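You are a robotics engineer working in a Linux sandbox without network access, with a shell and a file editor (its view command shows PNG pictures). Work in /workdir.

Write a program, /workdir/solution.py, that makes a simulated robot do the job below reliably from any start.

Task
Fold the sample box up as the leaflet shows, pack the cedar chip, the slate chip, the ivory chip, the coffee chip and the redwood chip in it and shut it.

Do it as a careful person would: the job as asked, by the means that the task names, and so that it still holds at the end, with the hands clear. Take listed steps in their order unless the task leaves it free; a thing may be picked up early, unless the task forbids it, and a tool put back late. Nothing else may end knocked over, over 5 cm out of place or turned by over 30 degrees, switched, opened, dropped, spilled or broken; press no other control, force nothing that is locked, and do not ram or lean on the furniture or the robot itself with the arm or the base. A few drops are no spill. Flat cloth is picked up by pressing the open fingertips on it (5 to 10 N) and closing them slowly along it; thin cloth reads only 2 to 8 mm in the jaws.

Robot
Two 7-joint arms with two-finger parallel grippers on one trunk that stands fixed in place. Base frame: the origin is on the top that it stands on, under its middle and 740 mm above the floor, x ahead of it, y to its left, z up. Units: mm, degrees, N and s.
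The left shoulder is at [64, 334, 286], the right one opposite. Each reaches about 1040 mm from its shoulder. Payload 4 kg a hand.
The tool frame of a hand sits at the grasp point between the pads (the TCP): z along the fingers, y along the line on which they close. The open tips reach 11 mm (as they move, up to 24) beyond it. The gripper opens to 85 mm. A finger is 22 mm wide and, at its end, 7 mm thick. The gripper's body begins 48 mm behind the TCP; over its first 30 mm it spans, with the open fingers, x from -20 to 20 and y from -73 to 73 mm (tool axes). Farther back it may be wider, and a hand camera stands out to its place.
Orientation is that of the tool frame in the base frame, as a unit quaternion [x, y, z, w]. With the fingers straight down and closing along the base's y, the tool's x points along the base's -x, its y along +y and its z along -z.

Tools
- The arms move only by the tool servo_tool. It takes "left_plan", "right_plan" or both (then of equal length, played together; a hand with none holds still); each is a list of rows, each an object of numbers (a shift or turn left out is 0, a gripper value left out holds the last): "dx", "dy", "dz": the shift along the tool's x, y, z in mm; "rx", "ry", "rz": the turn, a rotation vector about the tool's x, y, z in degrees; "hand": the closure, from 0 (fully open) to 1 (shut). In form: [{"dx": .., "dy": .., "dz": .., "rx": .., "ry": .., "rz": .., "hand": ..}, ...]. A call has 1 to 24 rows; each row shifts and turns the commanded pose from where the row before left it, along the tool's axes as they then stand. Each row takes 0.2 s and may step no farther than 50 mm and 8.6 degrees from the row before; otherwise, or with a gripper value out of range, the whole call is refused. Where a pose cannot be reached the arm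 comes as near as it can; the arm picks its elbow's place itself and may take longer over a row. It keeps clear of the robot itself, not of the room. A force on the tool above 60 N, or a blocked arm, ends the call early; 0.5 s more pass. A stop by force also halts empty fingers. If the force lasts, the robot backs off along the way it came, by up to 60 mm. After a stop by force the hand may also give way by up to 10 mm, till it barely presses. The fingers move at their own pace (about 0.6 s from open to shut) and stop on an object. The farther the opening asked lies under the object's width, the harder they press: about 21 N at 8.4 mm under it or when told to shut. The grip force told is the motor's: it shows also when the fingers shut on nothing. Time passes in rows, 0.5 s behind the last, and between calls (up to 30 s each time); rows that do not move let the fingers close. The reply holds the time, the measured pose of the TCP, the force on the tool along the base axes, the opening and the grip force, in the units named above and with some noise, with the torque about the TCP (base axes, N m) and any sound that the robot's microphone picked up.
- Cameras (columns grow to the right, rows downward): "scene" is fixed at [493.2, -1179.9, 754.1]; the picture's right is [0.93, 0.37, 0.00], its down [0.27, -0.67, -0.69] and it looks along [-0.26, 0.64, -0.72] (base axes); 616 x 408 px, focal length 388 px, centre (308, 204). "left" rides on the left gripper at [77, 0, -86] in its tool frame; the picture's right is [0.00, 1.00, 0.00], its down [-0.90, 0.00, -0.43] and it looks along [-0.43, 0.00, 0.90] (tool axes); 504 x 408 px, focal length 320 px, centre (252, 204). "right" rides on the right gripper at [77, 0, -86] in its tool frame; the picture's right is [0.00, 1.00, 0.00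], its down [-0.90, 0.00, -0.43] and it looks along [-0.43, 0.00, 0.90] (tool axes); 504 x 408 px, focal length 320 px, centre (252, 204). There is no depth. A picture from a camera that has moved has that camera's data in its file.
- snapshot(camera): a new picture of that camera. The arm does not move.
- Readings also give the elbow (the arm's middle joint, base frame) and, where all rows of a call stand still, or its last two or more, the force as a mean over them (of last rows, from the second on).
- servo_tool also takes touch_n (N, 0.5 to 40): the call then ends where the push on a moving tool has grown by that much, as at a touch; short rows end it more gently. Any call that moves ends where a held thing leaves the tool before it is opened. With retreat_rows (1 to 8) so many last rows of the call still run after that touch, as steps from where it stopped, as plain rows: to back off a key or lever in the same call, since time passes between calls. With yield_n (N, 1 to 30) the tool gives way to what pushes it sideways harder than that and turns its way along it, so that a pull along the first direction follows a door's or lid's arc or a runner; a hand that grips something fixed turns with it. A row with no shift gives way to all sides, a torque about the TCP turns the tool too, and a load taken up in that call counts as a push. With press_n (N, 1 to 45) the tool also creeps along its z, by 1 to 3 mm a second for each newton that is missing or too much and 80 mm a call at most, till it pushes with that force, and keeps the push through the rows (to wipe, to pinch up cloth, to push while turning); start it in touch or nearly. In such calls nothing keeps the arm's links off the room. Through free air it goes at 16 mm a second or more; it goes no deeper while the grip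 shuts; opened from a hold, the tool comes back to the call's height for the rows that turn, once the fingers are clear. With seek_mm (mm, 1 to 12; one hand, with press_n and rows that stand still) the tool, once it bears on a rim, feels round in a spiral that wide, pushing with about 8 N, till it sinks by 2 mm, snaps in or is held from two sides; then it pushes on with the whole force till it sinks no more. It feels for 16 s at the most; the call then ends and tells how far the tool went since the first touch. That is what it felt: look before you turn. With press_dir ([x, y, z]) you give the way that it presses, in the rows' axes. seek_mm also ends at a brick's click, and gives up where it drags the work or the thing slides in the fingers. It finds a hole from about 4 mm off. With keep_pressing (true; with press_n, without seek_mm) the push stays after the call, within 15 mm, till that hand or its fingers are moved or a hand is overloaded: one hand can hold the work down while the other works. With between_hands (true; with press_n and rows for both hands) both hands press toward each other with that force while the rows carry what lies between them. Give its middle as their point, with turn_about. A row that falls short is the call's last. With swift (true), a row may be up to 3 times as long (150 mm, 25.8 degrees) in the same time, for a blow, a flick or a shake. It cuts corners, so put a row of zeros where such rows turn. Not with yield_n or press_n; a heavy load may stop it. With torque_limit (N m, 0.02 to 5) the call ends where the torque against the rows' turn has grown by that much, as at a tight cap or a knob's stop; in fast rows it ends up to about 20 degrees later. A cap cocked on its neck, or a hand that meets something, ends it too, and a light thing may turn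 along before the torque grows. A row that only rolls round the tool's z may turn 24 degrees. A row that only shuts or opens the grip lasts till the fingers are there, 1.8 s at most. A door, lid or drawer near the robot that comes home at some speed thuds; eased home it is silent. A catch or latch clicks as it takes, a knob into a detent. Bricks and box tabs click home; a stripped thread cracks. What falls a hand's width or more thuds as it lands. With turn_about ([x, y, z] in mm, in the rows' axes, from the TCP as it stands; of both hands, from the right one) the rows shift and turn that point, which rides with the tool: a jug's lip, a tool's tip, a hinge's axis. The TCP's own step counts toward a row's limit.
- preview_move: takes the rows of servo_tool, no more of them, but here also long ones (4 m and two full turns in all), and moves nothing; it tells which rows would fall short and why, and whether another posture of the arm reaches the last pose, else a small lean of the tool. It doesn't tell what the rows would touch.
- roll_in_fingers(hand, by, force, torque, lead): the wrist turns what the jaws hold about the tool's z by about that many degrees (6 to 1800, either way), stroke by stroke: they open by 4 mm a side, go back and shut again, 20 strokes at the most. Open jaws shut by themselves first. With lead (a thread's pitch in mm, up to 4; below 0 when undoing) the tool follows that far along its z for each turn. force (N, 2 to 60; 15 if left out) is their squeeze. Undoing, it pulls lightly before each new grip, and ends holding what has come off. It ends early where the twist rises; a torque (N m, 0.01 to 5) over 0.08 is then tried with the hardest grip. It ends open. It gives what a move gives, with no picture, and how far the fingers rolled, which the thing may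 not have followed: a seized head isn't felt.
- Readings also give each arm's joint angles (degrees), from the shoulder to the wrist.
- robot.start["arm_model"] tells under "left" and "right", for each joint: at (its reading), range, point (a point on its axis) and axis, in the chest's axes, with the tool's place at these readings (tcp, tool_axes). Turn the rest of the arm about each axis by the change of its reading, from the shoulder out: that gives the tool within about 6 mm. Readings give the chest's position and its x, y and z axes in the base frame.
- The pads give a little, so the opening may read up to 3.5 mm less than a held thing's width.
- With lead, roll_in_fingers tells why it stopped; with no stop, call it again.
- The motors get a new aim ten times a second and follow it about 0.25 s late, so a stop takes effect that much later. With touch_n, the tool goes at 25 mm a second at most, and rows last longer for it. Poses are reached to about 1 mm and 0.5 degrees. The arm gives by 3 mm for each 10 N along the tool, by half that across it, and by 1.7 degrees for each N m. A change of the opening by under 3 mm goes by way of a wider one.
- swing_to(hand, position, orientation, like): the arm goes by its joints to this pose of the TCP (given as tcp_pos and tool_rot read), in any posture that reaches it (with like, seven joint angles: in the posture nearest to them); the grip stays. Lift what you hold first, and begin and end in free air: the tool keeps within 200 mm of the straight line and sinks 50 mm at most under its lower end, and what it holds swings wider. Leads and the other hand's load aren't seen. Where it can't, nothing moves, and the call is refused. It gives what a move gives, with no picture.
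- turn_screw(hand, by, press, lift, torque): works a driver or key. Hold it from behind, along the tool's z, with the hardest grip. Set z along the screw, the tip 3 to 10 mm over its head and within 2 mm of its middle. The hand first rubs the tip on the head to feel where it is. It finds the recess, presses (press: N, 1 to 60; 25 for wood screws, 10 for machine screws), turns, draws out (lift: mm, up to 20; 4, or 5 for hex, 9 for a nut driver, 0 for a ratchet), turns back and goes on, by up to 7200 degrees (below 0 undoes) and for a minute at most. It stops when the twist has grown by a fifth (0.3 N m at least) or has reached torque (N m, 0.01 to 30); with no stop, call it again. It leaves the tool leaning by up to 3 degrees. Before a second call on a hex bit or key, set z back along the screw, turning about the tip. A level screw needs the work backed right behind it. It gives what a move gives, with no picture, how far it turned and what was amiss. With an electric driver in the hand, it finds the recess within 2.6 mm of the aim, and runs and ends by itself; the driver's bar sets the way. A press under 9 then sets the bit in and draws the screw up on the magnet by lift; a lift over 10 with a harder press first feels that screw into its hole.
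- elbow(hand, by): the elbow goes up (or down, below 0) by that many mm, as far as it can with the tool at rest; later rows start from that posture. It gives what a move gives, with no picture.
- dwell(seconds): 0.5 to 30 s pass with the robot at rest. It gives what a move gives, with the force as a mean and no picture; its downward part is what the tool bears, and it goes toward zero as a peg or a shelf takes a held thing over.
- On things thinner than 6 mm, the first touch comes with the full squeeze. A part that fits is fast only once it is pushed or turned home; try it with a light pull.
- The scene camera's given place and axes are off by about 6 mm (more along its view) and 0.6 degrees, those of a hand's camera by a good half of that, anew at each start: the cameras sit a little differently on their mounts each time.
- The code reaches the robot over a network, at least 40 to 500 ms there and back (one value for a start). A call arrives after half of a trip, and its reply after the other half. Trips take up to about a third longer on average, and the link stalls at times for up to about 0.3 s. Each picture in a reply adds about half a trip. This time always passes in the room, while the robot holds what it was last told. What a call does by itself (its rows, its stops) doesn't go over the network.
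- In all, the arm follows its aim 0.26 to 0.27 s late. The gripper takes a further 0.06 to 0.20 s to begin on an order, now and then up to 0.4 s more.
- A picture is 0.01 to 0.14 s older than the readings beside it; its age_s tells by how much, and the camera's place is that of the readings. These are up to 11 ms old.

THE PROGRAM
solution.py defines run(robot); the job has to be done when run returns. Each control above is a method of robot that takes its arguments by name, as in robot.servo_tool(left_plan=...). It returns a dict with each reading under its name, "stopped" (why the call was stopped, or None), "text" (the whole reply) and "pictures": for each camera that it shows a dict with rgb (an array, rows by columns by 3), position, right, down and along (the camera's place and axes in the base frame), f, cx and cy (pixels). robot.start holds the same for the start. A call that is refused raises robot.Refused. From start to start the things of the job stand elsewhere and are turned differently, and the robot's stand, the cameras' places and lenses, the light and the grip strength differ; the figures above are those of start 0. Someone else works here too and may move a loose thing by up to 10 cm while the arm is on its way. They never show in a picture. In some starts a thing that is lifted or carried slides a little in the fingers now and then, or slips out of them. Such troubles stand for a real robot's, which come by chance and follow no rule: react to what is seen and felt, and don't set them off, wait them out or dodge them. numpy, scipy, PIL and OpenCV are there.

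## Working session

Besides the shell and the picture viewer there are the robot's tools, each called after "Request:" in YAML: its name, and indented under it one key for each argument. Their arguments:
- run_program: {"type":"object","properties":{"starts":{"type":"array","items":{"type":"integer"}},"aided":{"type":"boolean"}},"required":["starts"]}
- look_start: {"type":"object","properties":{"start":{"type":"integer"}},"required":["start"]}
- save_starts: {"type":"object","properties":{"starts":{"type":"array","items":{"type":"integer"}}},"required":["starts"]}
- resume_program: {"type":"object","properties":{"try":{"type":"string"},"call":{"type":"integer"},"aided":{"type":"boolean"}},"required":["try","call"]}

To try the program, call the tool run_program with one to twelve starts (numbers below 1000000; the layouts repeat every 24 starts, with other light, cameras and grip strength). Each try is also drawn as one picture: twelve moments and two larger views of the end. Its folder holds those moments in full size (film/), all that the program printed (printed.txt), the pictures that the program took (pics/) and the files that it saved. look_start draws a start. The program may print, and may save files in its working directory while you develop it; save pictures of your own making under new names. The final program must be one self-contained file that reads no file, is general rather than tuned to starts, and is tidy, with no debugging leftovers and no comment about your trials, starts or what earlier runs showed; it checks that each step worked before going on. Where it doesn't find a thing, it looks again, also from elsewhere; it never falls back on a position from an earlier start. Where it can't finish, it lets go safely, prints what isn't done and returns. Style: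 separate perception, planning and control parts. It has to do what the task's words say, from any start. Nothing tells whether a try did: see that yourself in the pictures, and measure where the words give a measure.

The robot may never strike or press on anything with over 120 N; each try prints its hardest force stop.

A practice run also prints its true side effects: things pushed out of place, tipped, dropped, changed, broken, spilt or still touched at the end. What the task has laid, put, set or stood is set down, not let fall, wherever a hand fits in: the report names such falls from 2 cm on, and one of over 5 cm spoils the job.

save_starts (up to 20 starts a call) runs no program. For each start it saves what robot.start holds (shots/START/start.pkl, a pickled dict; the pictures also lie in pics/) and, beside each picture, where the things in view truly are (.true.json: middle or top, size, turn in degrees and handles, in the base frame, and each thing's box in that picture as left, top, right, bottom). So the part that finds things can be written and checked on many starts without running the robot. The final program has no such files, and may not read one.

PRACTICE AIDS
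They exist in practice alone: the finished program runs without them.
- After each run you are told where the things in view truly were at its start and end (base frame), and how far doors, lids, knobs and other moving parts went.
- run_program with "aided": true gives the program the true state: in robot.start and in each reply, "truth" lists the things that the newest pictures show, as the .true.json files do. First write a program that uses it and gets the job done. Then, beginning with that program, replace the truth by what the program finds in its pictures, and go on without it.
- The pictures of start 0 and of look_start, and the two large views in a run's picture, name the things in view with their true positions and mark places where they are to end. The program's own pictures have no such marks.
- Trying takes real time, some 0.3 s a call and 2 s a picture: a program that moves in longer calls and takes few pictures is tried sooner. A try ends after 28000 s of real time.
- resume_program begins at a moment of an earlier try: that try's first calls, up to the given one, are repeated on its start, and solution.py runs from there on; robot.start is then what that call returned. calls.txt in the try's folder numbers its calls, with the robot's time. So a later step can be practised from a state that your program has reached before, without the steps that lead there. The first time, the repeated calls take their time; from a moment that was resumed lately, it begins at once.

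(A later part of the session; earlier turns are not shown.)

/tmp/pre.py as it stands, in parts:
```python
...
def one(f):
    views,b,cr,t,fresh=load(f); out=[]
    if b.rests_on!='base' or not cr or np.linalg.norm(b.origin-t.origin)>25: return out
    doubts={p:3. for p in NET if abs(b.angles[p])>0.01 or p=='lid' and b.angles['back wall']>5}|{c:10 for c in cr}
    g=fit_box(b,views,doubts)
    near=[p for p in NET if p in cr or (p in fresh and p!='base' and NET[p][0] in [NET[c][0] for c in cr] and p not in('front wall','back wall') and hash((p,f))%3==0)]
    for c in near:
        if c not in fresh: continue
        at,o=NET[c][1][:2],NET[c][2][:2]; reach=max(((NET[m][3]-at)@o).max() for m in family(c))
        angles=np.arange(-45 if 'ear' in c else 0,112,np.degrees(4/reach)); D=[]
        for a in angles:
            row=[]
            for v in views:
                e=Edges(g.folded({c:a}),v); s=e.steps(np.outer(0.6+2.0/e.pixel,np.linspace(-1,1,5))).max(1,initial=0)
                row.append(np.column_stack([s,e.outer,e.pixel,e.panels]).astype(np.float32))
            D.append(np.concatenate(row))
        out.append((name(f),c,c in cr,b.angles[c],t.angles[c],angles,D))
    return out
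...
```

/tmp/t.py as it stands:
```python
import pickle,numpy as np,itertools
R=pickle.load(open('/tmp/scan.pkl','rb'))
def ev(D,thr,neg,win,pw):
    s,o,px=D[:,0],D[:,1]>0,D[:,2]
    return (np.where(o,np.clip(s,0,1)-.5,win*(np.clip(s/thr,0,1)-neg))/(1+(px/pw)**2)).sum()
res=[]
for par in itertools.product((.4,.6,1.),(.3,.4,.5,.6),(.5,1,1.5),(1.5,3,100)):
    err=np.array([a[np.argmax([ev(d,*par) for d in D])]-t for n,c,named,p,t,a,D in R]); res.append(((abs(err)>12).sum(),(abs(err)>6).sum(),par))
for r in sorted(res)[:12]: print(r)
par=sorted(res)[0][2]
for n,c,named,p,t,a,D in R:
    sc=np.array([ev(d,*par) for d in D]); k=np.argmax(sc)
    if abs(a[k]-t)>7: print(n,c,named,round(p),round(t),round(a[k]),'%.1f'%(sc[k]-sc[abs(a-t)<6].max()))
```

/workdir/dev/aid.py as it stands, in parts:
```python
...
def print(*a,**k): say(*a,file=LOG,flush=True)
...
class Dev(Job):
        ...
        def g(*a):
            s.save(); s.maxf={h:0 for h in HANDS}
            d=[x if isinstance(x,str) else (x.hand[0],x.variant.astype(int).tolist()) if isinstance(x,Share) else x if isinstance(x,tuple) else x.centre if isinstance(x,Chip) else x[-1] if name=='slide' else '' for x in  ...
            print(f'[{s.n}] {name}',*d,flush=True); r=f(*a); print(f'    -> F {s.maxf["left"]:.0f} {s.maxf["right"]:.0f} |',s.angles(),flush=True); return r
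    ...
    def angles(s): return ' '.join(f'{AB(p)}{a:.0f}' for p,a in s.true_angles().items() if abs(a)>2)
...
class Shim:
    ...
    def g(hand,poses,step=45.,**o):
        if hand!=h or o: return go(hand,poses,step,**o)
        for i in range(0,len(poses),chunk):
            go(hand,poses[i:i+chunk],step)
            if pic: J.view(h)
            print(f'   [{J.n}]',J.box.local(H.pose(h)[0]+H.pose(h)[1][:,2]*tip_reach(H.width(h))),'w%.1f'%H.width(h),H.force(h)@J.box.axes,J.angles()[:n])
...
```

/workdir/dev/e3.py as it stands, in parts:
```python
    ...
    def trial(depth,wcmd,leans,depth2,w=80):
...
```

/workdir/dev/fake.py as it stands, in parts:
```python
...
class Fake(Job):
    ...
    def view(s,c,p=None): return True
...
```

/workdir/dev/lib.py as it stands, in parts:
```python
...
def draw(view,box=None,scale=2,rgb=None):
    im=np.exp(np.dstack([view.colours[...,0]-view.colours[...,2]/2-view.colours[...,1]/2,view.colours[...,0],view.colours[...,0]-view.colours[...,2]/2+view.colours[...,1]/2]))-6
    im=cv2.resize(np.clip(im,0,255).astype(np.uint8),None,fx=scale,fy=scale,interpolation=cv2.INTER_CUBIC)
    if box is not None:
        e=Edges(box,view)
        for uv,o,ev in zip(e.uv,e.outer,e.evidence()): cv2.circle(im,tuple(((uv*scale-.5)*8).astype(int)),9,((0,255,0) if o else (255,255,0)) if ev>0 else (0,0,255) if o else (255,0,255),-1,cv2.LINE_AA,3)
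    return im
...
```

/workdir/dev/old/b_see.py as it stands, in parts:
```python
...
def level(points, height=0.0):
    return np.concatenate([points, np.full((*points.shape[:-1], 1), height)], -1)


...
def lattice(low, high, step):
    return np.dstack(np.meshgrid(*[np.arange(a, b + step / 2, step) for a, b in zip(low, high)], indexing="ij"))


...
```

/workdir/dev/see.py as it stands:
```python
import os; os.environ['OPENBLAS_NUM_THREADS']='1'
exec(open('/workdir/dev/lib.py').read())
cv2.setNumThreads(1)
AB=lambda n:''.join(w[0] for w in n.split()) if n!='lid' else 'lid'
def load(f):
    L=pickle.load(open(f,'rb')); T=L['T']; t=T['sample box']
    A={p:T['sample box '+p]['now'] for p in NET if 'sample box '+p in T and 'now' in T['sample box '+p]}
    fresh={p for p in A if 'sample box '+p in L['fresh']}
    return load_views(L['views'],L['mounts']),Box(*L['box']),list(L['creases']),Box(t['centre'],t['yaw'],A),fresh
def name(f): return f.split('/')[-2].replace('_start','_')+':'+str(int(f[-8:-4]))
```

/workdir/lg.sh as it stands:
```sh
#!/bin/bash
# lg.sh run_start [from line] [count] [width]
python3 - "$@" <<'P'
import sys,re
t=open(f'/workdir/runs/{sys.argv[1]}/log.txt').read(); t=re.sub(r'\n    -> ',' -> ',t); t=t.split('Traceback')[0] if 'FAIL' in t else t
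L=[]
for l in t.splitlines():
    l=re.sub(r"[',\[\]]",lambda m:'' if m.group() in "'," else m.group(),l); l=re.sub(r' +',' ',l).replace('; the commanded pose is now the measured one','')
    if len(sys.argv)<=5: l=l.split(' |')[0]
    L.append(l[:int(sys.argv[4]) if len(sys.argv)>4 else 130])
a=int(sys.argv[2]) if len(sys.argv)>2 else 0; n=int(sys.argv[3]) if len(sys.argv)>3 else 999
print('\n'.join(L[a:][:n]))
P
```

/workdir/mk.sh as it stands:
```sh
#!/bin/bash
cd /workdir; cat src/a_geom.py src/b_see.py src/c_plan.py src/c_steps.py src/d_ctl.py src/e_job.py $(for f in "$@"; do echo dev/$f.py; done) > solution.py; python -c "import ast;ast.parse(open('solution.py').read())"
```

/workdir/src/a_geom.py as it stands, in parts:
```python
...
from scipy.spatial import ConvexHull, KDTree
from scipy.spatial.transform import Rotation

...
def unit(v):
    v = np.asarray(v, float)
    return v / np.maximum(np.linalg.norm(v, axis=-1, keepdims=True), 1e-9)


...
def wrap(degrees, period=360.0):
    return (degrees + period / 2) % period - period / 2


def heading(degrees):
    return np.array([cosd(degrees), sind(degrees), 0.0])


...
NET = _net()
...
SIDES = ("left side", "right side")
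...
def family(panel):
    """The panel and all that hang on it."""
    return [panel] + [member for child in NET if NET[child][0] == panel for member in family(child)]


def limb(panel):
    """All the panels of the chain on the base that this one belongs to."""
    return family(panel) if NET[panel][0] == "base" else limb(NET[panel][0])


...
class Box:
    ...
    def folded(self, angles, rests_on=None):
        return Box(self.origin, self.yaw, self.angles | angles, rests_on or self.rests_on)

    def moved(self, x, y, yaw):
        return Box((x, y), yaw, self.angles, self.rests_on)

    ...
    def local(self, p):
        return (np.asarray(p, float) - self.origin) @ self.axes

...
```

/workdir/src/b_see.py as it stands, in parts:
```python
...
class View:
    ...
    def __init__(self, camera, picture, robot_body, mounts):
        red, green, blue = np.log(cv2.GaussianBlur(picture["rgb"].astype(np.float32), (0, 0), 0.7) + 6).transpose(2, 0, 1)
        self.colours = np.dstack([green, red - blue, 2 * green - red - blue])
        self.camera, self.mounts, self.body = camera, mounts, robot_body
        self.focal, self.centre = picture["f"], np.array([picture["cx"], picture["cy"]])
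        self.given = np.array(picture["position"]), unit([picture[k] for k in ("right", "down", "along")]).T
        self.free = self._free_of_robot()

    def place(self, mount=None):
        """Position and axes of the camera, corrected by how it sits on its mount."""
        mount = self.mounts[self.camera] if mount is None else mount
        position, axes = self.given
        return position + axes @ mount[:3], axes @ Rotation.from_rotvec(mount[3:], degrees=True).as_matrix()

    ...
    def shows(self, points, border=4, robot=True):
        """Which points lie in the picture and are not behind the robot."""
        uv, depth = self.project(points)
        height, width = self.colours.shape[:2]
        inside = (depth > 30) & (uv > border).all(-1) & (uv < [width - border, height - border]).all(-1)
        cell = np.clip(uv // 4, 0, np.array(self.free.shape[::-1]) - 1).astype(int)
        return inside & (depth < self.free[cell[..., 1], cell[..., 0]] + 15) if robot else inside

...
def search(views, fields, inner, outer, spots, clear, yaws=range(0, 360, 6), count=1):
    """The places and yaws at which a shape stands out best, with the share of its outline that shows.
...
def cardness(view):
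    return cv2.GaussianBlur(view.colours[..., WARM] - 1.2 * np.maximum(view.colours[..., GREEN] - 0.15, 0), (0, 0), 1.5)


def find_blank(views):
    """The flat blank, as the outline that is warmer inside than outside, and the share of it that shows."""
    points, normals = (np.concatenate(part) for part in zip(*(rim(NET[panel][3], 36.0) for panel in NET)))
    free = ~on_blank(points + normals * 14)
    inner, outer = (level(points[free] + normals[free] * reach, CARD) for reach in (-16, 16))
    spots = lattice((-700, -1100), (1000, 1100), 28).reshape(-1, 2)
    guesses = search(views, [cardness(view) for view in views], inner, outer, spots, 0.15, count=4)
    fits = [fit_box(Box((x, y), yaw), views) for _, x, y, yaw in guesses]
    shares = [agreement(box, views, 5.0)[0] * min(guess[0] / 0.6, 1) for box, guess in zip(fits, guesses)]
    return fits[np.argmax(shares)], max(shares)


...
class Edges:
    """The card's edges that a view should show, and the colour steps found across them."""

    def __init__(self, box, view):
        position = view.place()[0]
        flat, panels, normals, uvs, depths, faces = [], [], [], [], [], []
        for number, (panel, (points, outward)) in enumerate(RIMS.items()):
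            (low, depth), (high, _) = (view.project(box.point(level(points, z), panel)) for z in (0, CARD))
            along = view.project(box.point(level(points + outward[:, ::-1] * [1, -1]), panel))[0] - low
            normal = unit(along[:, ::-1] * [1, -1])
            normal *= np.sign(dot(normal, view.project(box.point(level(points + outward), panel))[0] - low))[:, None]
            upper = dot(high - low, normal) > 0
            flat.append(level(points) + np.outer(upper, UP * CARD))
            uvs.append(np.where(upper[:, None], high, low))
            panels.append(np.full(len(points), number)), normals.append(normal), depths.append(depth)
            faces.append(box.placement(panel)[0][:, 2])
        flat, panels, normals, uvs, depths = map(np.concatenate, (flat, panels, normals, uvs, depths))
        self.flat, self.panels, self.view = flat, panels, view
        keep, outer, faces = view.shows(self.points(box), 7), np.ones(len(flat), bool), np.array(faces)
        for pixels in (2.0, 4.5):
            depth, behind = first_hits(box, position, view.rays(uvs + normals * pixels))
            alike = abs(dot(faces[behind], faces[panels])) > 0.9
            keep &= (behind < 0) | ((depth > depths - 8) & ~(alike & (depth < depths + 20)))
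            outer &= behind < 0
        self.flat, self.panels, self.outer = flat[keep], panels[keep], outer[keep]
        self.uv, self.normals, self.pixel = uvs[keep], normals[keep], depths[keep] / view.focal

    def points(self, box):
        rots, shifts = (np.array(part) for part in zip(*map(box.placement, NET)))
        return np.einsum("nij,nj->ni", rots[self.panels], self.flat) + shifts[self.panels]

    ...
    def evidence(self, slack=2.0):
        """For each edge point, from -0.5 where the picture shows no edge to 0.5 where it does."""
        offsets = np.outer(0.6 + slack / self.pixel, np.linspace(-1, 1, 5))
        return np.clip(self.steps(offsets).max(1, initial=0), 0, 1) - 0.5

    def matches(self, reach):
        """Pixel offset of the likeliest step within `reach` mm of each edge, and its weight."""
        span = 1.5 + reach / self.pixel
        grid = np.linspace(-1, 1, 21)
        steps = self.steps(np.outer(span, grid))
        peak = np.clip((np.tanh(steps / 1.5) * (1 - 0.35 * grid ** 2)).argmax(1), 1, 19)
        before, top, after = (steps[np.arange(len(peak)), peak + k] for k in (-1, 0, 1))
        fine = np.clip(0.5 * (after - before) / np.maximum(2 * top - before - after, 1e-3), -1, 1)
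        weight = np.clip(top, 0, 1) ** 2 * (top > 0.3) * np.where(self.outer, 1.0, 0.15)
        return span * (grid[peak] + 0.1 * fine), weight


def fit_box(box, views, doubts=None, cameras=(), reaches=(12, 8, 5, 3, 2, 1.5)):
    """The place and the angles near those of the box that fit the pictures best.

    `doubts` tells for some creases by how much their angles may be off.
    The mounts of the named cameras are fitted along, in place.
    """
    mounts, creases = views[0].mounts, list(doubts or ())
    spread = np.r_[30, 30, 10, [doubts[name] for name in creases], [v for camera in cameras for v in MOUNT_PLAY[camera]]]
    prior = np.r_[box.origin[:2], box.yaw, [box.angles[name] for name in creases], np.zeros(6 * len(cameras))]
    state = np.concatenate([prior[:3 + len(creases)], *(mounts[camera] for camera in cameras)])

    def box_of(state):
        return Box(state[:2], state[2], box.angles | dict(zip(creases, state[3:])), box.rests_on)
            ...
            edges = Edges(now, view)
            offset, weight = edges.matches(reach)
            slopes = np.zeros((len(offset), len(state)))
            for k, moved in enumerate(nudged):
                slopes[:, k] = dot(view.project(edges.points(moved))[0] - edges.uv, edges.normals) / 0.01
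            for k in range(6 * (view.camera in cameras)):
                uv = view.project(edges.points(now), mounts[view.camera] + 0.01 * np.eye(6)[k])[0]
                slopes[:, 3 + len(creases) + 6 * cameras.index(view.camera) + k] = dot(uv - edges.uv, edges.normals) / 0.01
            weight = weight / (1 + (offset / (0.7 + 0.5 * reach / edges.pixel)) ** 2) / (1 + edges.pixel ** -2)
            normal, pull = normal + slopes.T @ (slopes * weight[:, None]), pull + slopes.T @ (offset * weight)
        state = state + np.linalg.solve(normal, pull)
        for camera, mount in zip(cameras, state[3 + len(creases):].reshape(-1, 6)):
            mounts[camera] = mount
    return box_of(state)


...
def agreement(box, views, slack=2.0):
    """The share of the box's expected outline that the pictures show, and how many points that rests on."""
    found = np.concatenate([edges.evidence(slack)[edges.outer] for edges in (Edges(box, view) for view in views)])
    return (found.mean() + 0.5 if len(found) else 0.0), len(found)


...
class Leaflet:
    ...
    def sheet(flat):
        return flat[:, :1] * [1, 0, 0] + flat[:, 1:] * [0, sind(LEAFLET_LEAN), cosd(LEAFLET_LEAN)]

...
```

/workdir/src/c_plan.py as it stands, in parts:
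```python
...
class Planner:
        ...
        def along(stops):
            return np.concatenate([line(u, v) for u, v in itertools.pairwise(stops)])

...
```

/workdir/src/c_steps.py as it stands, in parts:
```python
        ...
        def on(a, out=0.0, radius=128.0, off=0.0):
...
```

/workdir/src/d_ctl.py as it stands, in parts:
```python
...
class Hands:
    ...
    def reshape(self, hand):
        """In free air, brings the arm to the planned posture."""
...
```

View /workdir/pics/a.png

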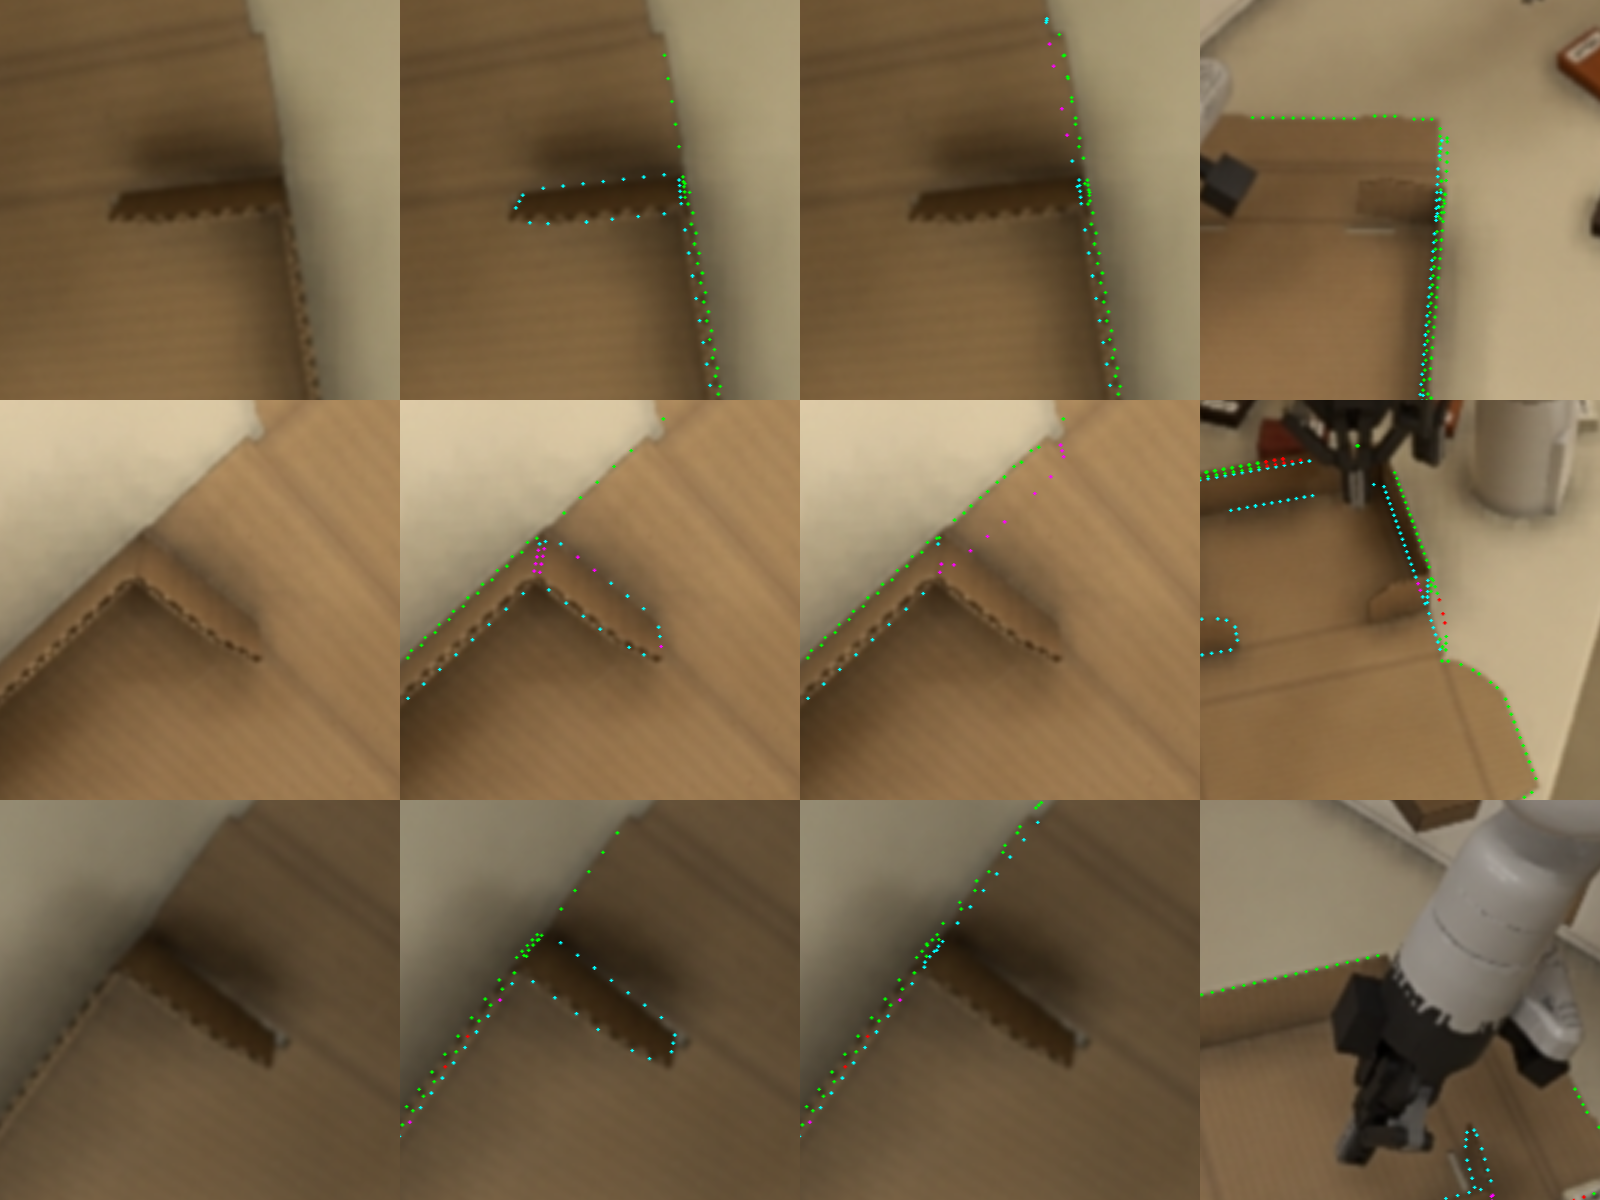

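```bash
cd /workdir && python - <<'P'
def sub(f,a,b):
    t=open(f).read(); assert t.count(a)==1,(f,a,t.count(a)); open(f,'w').write(t.replace(a,b))
sub('src/b_see.py','''        self.uv, self.normals, self.pixel = uvs[keep], normals[keep], depths[keep] / view.focal
''','''        self.uv, self.normals, self.pixel = uvs[keep], normals[keep], depths[keep] / view.focal
        apart = cdist(self.uv, self.uv) / np.maximum(5.5 / self.pixel, 3.5)[:, None]
        self.alone = 1 / np.exp(-apart ** 4).sum(1)
''')
sub('src/a_geom.py','from scipy.spatial.transform','from scipy.spatial.distance import cdist\nfrom scipy.spatial.transform')
sub('/tmp/pre.py','e.pixel,e.panels]','e.pixel,e.alone]')
sub('/tmp/pre.py','if c not in fresh: continue','if c not in fresh or c in ("wall top","inner wall"): continue')
sub('/tmp/t.py','/(1+(px/pw)**2))','*D[:,3]/(1+(px/pw)**2))')
P
python /tmp/pre.py; python /tmp/t.py
```

```text
149
(np.int64(2), np.int64(8), (1.0, 0.5, 1.5, 100))
(np.int64(2), np.int64(9), (1.0, 0.5, 1.5, 3))
(np.int64(2), np.int64(10), (0.6, 0.6, 1.5, 3))
(np.int64(2), np.int64(10), (0.6, 0.6, 1.5, 100))
(np.int64(3), np.int64(8), (0.6, 0.6, 1, 100))
(np.int64(3), np.int64(8), (1.0, 0.6, 1.5, 3))
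(np.int64(3), np.int64(8), (1.0, 0.6, 1.5, 100))
(np.int64(3), np.int64(9), (0.6, 0.6, 1, 3))
(np.int64(3), np.int64(9), (1.0, 0.4, 1, 100))
(np.int64(3), np.int64(9), (1.0, 0.6, 0.5, 1.5))
(np.int64(3), np.int64(10), (0.6, 0.5, 1, 3))
(np.int64(3), np.int64(10), (0.6, 0.5, 1, 100))
086_14:297 front wall True 16 50 58 0.6
086_2:493 left lid wing False 60 60 52 0.2
086_4:75 right side True 20 20 33 2.7
086_4:487 right lid wing False 60 60 52 0.1
086_6:138 left side False 89 89 0 0.0
```

```bash
cd /workdir && python - <<'P'
def sub(f,a,b):
    t=open(f).read(); assert t.count(a)==1,(f,a,t.count(a)); open(f,'w').write(t.replace(a,b))
sub('src/b_see.py','''    def __init__(self, box, view):
        position = view.place()[0]
''','''    def __init__(self, box, view, also_hidden=False):
        position = view.place()[0]
''')
sub('src/b_see.py','''        keep, outer, faces = view.shows(self.points(box), 7), np.ones(len(flat), bool), np.array(faces)
''','''        keep = depths > 30 if also_hidden else view.shows(self.points(box), 7)
        outer, faces = np.ones(len(flat), bool), np.array(faces)
''')
sub('src/b_see.py','''        apart = cdist(self.uv, self.uv) / np.maximum(5.5 / self.pixel, 3.5)[:, None]
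        self.alone = 1 / np.exp(-apart ** 4).sum(1)
''','')
sub('src/b_see.py','''    def matches(self, reach):
''','''    def support(self, slack):
        """The evidence summed up, with points that fall together in the picture counted once."""
        crowd = (cdist(self.uv, self.uv) < np.maximum(5.5 / self.pixel, 3.5)[:, None]).sum(1)
        return (self.evidence(slack) * np.where(self.outer, 1.0, 1.4) / crowd).sum()

    def matches(self, reach):
''')
sub('src/b_see.py','''    """The share of the box's expected outline that the pictures show, and how many points that rests on."""
    found = np.concatenate([edges.evidence(slack)[edges.outer] for edges in (Edges(box, view) for view in views)])
    return (found.mean() + 0.5 if len(found) else 0.0), len(found)
''','''    """The share of the box's expected outline that the pictures show; 0 if hardly any of it is in view."""
    found = np.concatenate([edges.evidence(slack)[edges.outer] for edges in (Edges(box, view) for view in views)])
    return found.mean() + 0.5 if len(found) >= 25 else 0.0


def support(box, views, slack=2.0):
    return sum(Edges(box, view).support(slack) for view in views)


def crease_trials(panel):
    """The angles to try for a crease; where a long panel hangs on a wall, the wall's are tried along."""
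    if panel == "inner wall":
        return [{"front wall": wall, "wall top": min(0.57 * bend, 81), panel: bend - min(0.57 * bend, 81)}
                for wall in np.arange(0, 91, 7.5) for bend in np.arange(0, 181, 10)]
    if panel == "lid":
        return [{"back wall": wall, panel: bend} for wall in range(0, 91, 15) for bend in np.arange(0, 91, 2.5)]
    _, at, out, _ = NET[panel]
    reach = max(((NET[member][3] - at[:2]) @ out[:2]).max() for member in family(panel))
    return [{panel: angle} for angle in np.arange(-45 if "ear" in panel else 0, 112, np.degrees(4.5 / reach))]


def loose_creases(box):
    """The creases that have been folded and can still spring; the rolled front wall locks those round it."""
    locked = [*limb("front wall"), *SIDES, "left front ear", "right front ear"] if box.angles["inner wall"] > 85 else []
    return [panel for panel in NET if box.angles[panel] != 0 and panel not in locked]


def measure_box(box, views, creases):
    """The box fitted near where it was, with the named creases tried through their whole range."""
    doubts = dict.fromkeys(loose_creases(box), 3.0) | dict.fromkeys(creases, 10.0)
    expected, box = box.angles, fit_box(box, views, doubts)
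    for panel in creases:
        trials = [box] + [box.folded(angles) for angles in crease_trials(panel)]
        box = max(trials, key=lambda trial: support(trial, views, 2.5) - min(abs(trial.angles[panel] - expected[panel]) / 20, 1.5))
    return fit_box(box, views, doubts, reaches=(6, 4, 3, 2, 1.5)) if creases else box


def search_box(box, views):
    """Fits of the box, folded as it is, at the places round its last one where its outline stands out."""
    spots, fits = lattice(box.origin[:2] - 160, box.origin[:2] + 160, 20).reshape(-1, 2), []
    for view in views:
        edges = Edges(box, view, also_hidden=True)
        outline = np.flatnonzero(edges.outer)[::3]
        across = edges.normals[outline] @ view.place()[1][:, :2].T
        inner, outer = (box.local(edges.points(box)[outline] + reach * across) for reach in (-12, 12))
        if len(outline) and view.shows(level(spots), 0, robot=False).any():
            guesses = search([view], [cardness(view)], inner, outer, spots, 0.15, box.yaw + np.arange(-60, 61, 6), 2)
            fits += [measure_box(box.moved(*guess[1:]), views, ()) for guess in guesses]
    return fits


def track_box(box, views, creases):
    """The box as the pictures show it, and the share of its outline that bears this out."""
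    best = measure_box(box, views, creases)
    if agreement(best, views) < 0.82:
        far = max([best] + search_box(box, views), key=lambda fit: support(fit, views) + 3 * (fit is best))
        if far is not best:
            best = measure_box(far.folded(box.angles), views, creases)
    return best, agreement(best, views)
''')
sub('src/b_see.py','agreement(box, views, 5.0)[0] * min','agreement(box, views, 5.0) * min')
P
cat > dev/evalsee.py <<'P'
exec(open('/workdir/dev/see.py').read())
SHIFT=float(os.environ.get('SHIFT',0))
def one(f):
    views,b,cr,t,fresh=load(f)
    if b.rests_on!='base': return None
    if SHIFT:
        r=np.random.default_rng(int(f[-8:-4])); d=heading(r.uniform(0,360))*r.uniform(15,SHIFT); b=b.moved(*(b.origin+d)[:2],b.yaw+r.normal()*8)
    t0=time.process_time(); g,sh=track_box(b,views,cr); dt=time.process_time()-t0
    e=np.linalg.norm(g.origin-t.origin); y=wrap(g.yaw-t.yaw)
    ea={AB(c):(round(b.angles[c]),round(g.angles[c]),round(t.angles[c])) for c in NET if abs(g.angles[c]-t.angles[c])>(5 if c in cr else 12) and c in fresh and (c in cr or b.angles[c])}
    if e>3 or abs(y)>1.3 or ea or sh<0.72: print(name(f),''.join(v.camera[0] for v in views),'e%.1f y%.1f sh%.2f'%(e,y,sh),'moved %.0f'%np.linalg.norm(b.origin-t.origin),*[AB(c) for c in cr],ea,flush=True)
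    return e,abs(y),sh,dt
from multiprocessing import Pool
fs=sorted(f for a in sys.argv[1:] for f in glob.glob(f'runs/{a}/loc*.pkl' if ':' not in a else 'runs/%s/loc%04d.pkl'%(a.split(':')[0],int(a.split(':')[1]))))[::int(os.environ.get('EVERY',1))]
rows=[r for r in Pool(2).map(one,fs,1) if r]
print(len(rows),np.percentile(rows,[5,50,95],axis=0).round(2).tolist(),'cpu',round(sum(r[3] for r in rows)))
P
python dev/evalsee.py '086_start*' | sort
```

```text
086_14:297 ls e0.9 y0.1 sh0.99 moved 1 fw wt iw {'wt': (0, 65, 54), 'iw': (0, 29, 40)}
086_14:352 ls e0.2 y0.2 sh1.00 moved 1 fw wt iw {'wt': (56, 61, 46), 'iw': (40, 20, 34)}
086_14:391 ls e0.5 y0.2 sh1.00 moved 1 fw wt iw {'wt': (46, 59, 45), 'iw': (34, 21, 33)}
086_14:420 ls e0.2 y0.3 sh1.00 moved 0 fw wt iw {'wt': (45, 59, 47), 'iw': (33, 25, 35)}
086_19:170 sr e3.3 y0.4 sh0.88 moved 1 {}
086_19:202 sr e4.7 y0.6 sh0.87 moved 2 {}
086_19:205 sr e4.8 y0.7 sh0.90 moved 0 {}
086_19:222 sr e3.5 y-0.3 sh0.85 moved 1 {}
086_19:232 sr e5.8 y0.1 sh0.86 moved 2 {}
086_19:241 sr e3.4 y-0.2 sh0.86 moved 0 {}
086_19:278 rs e1.7 y-0.1 sh0.85 moved 3 fw wt iw {'wt': (0, 63, 55)}
086_19:287 rl e3.2 y0.0 sh0.99 moved 6 {}
086_19:302 rs e0.2 y-0.5 sh0.88 moved 2 fw wt iw {'fw': (50, 6, 15), 'wt': (55, 61, 56)}
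086_19:342 rs e0.3 y-0.6 sh0.95 moved 0 fw wt iw {'wt': (56, 58, 46), 'iw': (43, 25, 36)}
086_19:368 rs e0.5 y-0.6 sh0.95 moved 2 fw wt iw {'wt': (46, 58, 47), 'iw': (36, 27, 37)}
086_19:86 rl e21.4 y5.5 sh0.66 moved 18 rs {}
086_4:125 lr e7.9 y0.3 sh0.85 moved 19 ls {'ls': (20, 44, 19)}
086_4:234 sl e3.7 y-0.1 sh0.84 moved 62 {}
086_4:287 sl e4.8 y0.2 sh0.88 moved 0 {}
086_4:312 lr e0.6 y0.2 sh0.00 moved 6 {}
086_4:429 ls e0.3 y0.2 sh0.97 moved 2 lf {'lf': (55, 46, 65)}
086_4:75 lr e5.1 y-0.1 sh0.85 moved 13 rs {'rs': (20, 37, 20)}
086_6:214 sr e4.3 y-0.4 sh0.98 moved 0 {}
086_6:295 rs e0.6 y-0.4 sh0.93 moved 0 fw wt iw {'wt': (1, -4, 1)}
086_6:344 rs e1.3 y0.1 sh0.93 moved 1 fw wt iw {'wt': (1, -4, 1)}
086_6:349 sr e3.2 y0.1 sh0.96 moved 1 {}
086_9:355 sr e3.1 y0.4 sh0.80 moved 1 {}
086_9:374 sr e3.1 y0.4 sh0.80 moved 1 {}
086_9:526 sr e3.1 y0.1 sh0.97 moved 1 {}
305 [[0.23, 0.03, 0.82, 0.07], [1.07, 0.26, 0.95, 0.1], [3.11, 0.59, 1.0, 2.09]] cpu 125
```

```bash
cd /workdir && cat > /tmp/t2.py <<'P'
exec(open('/workdir/dev/see.py').read())
ims=[]
for r,n in (('086_start19',232),('086_start19',86),('086_start4',287)):
    views,b,cr,t,fresh=load(f'runs/{r}/loc{n:04d}.pkl'); g,sh=track_box(b,views,cr); print(t.local(g.origin),{AB(p):(round(g.angles[p]),round(t.angles[p])) for p in NET if b.angles[p]})
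    for v in views: ims.append(draw(v,g,1.5)[:,-800:])
sheet(ims,2,w=1400)
P
python /tmp/t2.py; ./lg.sh 086_start19 0 3
```

```text
[0.6 5.7 0. ] {'fw': (40, 33), 'rs': (93, 90), 'rfe': (84, 87), 'rbe': (-33, -33), 'ls': (85, 85), 'lfe': (83, 83), 'lbe': (-15, -14)}
[19.4 -9.   0. ] {'rs': (19, 20)}
[4.  2.6 0. ] {'fw': (38, 34), 'rs': (92, 87), 'rfe': (83, 83), 'rbe': (-24, -24), 'ls': (87, 90), 'lfe': (86, 85), 'lbe': (-37, -32)}
survey 15 [-0.4 -0.6] -0.3 0.0 [454.1 375. 229.6 923.7] [0 1 0 1 0]
[72] raise_side right side (r [40 -10 1]) (l [0 40 80 42 1])
 [86] box shifted [18.1 -1.3] -1
```

View /workdir/pics/a.png

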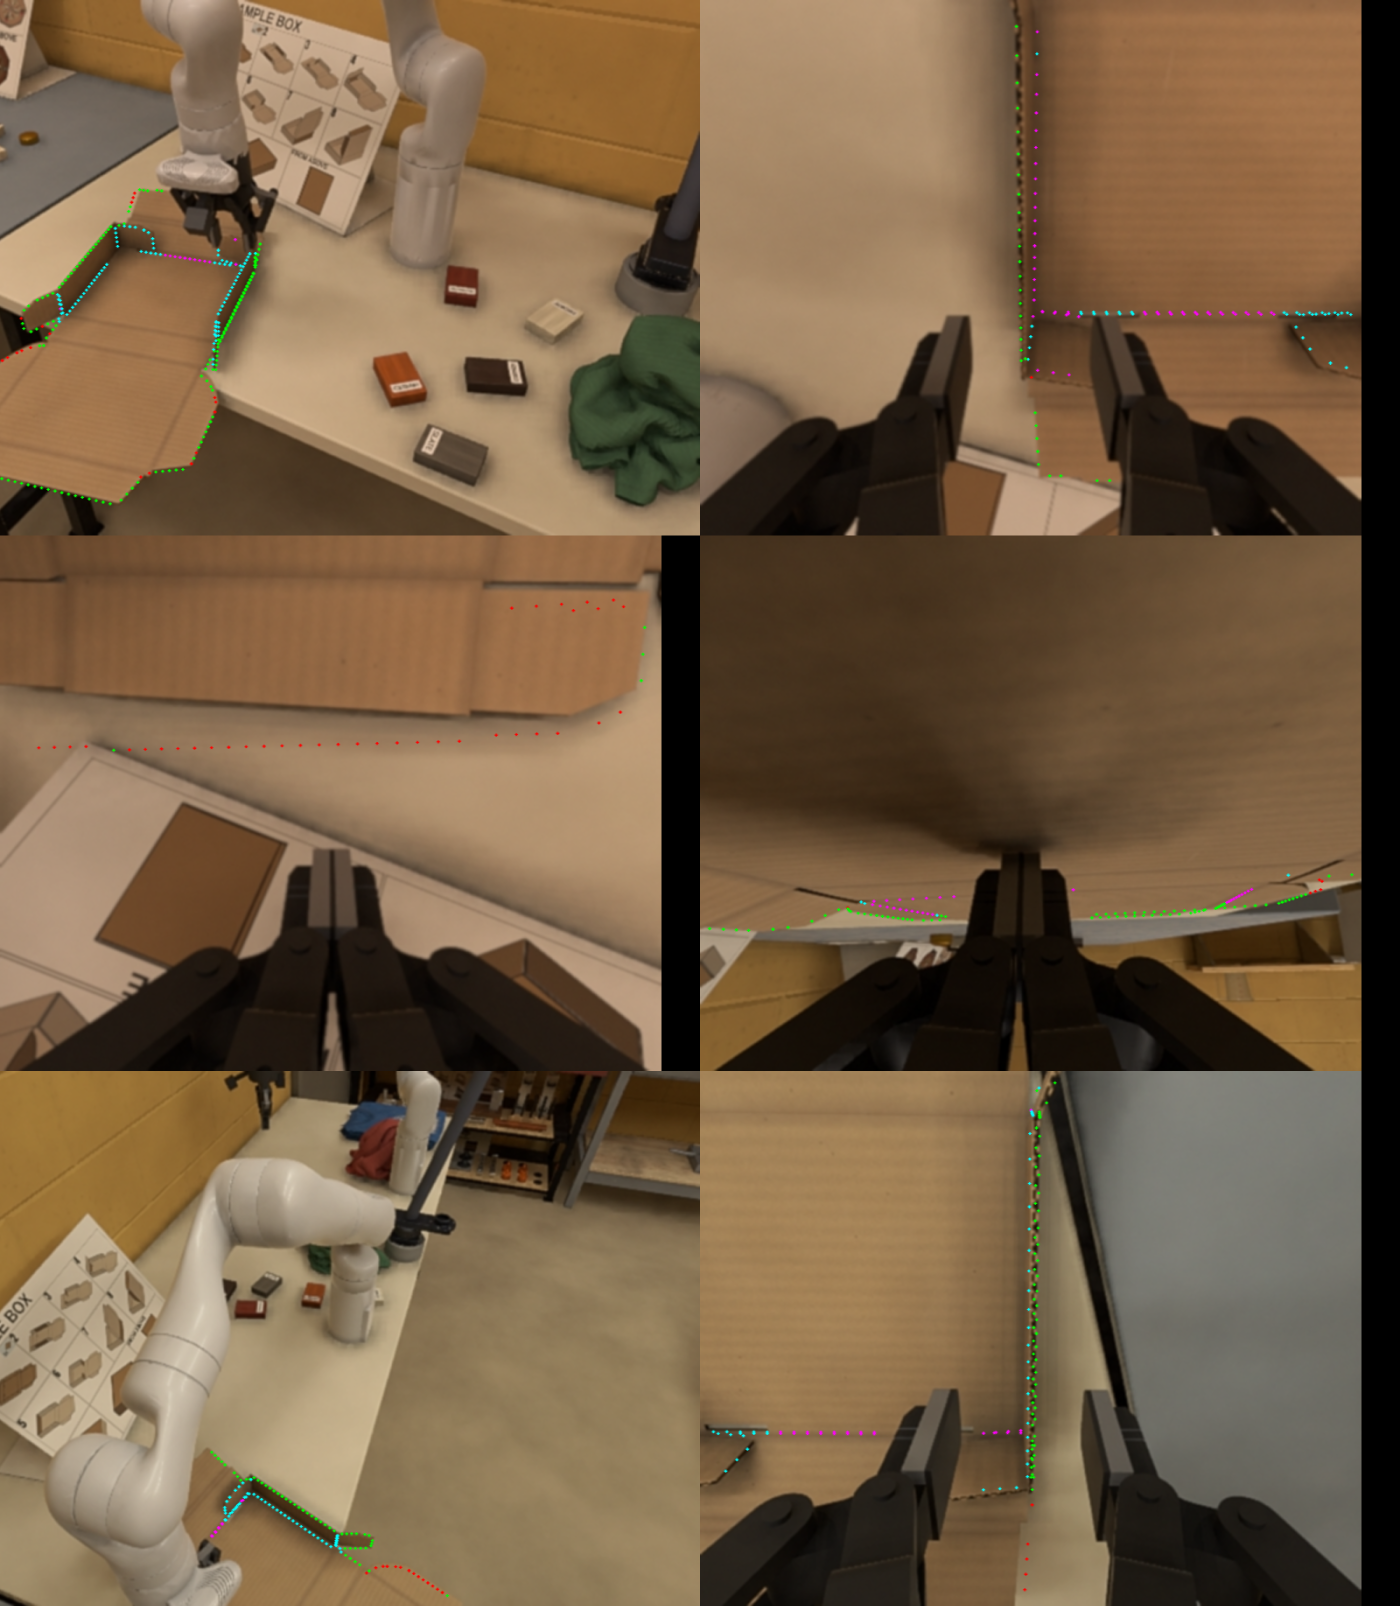

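```bash
cd /workdir && python - <<'P'
def sub(f,a,b):
    t=open(f).read(); assert t.count(a)==1,(f,a,t.count(a)); open(f,'w').write(t.replace(a,b))
sub('src/b_see.py','''        outer, faces = np.ones(len(flat), bool), np.array(faces)
''','''        keep &= unit(self.points(box) - position)[:, 2] < -0.25 + (box.angles["back wall"] > 10)
        outer, faces = np.ones(len(flat), bool), np.array(faces)
''')
sub('src/b_see.py','''def fit_box(box, views, doubts=None, cameras=(), reaches=(12, 8, 5, 3, 2, 1.5)):''','''def fit_box(box, views, doubts=None, cameras=(), reaches=(12, 8, 5, 3, 2, 1.5), ignored=()):''')
sub('src/b_see.py','''    `doubts` tells for some creases by how much their angles may be off.
''','''    `doubts` tells for some creases by how much their angles may be off; `ignored` panels do not count.
''')
sub('src/b_see.py','''            weight = weight / (1 + (offset /''','''            weight = weight * ~np.isin(list(NET), ignored)[edges.panels]
            weight = weight / (1 + (offset /''')
sub('src/b_see.py','''    doubts = dict.fromkeys(loose_creases(box), 3.0) | dict.fromkeys(creases, 10.0)
    expected, box = box.angles, fit_box(box, views, doubts)
''','''    doubts = {"back wall": 1.5} | dict.fromkeys(loose_creases(box), 2.5) | dict.fromkeys(creases, 10.0)
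    unknown = [member for panel in creases for member in family(panel)]
    expected, box = box.angles, fit_box(box, views, doubts, reaches=(20, 14, 9, 5, 3, 2, 1.5), ignored=unknown)
''')
sub('src/b_see.py','''    return best, agreement(best, views)
''','''    flat = [panel for panel in NET if box.angles[panel] == 0 and (panel not in creases or abs(best.angles[panel]) < 5)]
    return best.folded(dict.fromkeys(flat, 0.0)), agreement(best, views)
''')
P
python dev/evalsee.py '086_start*' | sort | grep -v "fw wt iw {'wt"; SHIFT=110 EVERY=2 python dev/evalsee.py '086_start*' | sort | awk '{e=substr($3,2)+0; if (e>5 || NF<8 && $0 ~ /cpu/ || /cpu/) print}'
```

```text
086_2:99 rl e33.0 y-0.4 sh0.87 moved 23 ls {'ls': (20, 53, 18)}
086_4:229 sl e8.1 y-0.4 sh0.76 moved 0 {}
086_4:234 sl e3.3 y-0.1 sh0.85 moved 62 {}
086_4:287 sl e4.6 y0.2 sh0.88 moved 0 {}
086_4:312 lr e0.6 y0.2 sh0.00 moved 6 {}
086_4:429 ls e0.3 y0.2 sh0.97 moved 2 lf {'lf': (55, 46, 65)}
086_6:349 sr e3.2 y0.1 sh0.97 moved 1 {}
086_6:91 rl e3.4 y-0.3 sh1.00 moved 15 ls {}
086_9:455 rl e14.7 y2.3 sh0.77 moved 2 {}
086_9:521 sr e7.1 y-0.2 sh0.88 moved 1 {}
086_9:526 sr e3.5 y0.0 sh0.97 moved 1 {}
305 [[0.26, 0.02, 0.83, 0.09], [1.1, 0.26, 0.95, 0.12], [2.7, 0.59, 1.0, 2.06]] cpu 128
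086_14:135 rl e49.5 y12.1 sh0.46 moved 44 rs {'rs': (20, 32, 22)}
086_19:259 rl e77.5 y-0.9 sh0.00 moved 63 {}
086_19:283 sr e6.1 y1.4 sh0.86 moved 45 {}
086_19:76 rl e219.5 y-32.2 sh0.29 moved 103 {}
086_4:172 lr e113.0 y-0.6 sh0.28 moved 99 {}
086_4:312 lr e131.1 y2.2 sh0.00 moved 51 {}
086_4:378 lr e106.7 y-64.0 sh0.31 moved 28 {}
086_4:64 lr e71.1 y-15.6 sh0.18 moved 66 {}
086_6:196 lr e86.1 y-1.5 sh0.84 moved 55 {}
086_9:455 rl e72.2 y-1.1 sh0.48 moved 112 {}
086_9:521 sr e7.0 y-0.2 sh0.88 moved 40 {}
153 [[0.28, 0.02, 0.68, 0.12], [1.23, 0.28, 0.94, 1.14], [58.14, 1.01, 1.0, 3.23]] cpu 223
```

```bash
cd /workdir && sed -i 's/fit_box(box, views, doubts, reaches=(20, 14, 9, 5, 3, 2, 1.5), ignored=unknown)/fit_box(box, views, doubts, ignored=unknown)/; s/if agreement(best, views) < 0.82:/if agreement(best, views) < 0.86:/' src/b_see.py && python dev/evalsee.py '086_start*' | sort | grep -v "fw wt iw {'wt"; cat > /tmp/t2.py <<'P'
exec(open('/workdir/dev/see.py').read())
ims=[]
for r,n in (('086_start9',521),('086_start4',229),('086_start4',429)):
    views,b,cr,t,fresh=load(f'runs/{r}/loc{n:04d}.pkl'); g,sh=track_box(b,views,cr); print(t.local(g.origin),{AB(p):(round(g.angles[p]),round(t.angles[p])) for p in NET if b.angles[p]})
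    for v in views: ims.append(draw(v,g,1.5)[:,-756:])
sheet(ims,2,w=1300)
P
python /tmp/t2.py
```

```text
086_19:86 rl e2.6 y0.1 sh0.90 moved 18 rs {'rs': (20, 26, 20)}
086_2:99 rl e33.3 y-0.5 sh0.88 moved 23 ls {'ls': (20, 54, 18)}
086_4:125 lr e19.2 y0.7 sh0.73 moved 19 ls {'ls': (20, 64, 19)}
086_4:234 sl e3.6 y-0.1 sh0.85 moved 62 {}
086_4:287 sl e4.6 y0.2 sh0.88 moved 0 {}
086_4:312 lr e0.5 y0.2 sh0.00 moved 6 {}
086_4:429 ls e0.3 y0.2 sh0.97 moved 2 lf {'lf': (55, 46, 65)}
086_6:214 sr e4.3 y-0.4 sh0.98 moved 0 {}
086_6:349 sr e3.4 y0.1 sh0.96 moved 1 {}
086_6:91 rl e4.0 y-0.6 sh0.91 moved 15 ls {'ls': (20, 28, 20)}
086_9:526 sr e3.1 y0.1 sh0.97 moved 1 {}
305 [[0.25, 0.02, 0.83, 0.09], [1.1, 0.26, 0.95, 0.11], [2.67, 0.58, 1.0, 1.93]] cpu 150
[1.  0.2 0. ] {'fw': (90, 90), 'wt': (85, 82), 'iw': (95, 98), 'bw': (23, 24), 'lf': (64, 64), 'rs': (89, 90), 'rfe': (89, 90), 'rbe': (86, 85), 'ls': (89, 90), 'lfe': (85, 90), 'lbe': (87, 87)}
[-1.1 -0.5  0. ] {'rs': (89, 90), 'rfe': (85, 84), 'rbe': (-25, -24), 'ls': (84, 82), 'lfe': (84, 84), 'lbe': (-31, -32)}
[ 0.3 -0.   0. ] {'fw': (90, 90), 'wt': (85, 81), 'iw': (95, 98), 'bw': (24, 25), 'lf': (46, 65), 'rs': (89, 90), 'rfe': (84, 90), 'rbe': (88, 87), 'ls': (89, 89), 'lfe': (84, 90), 'lbe': (82, 82)}
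```

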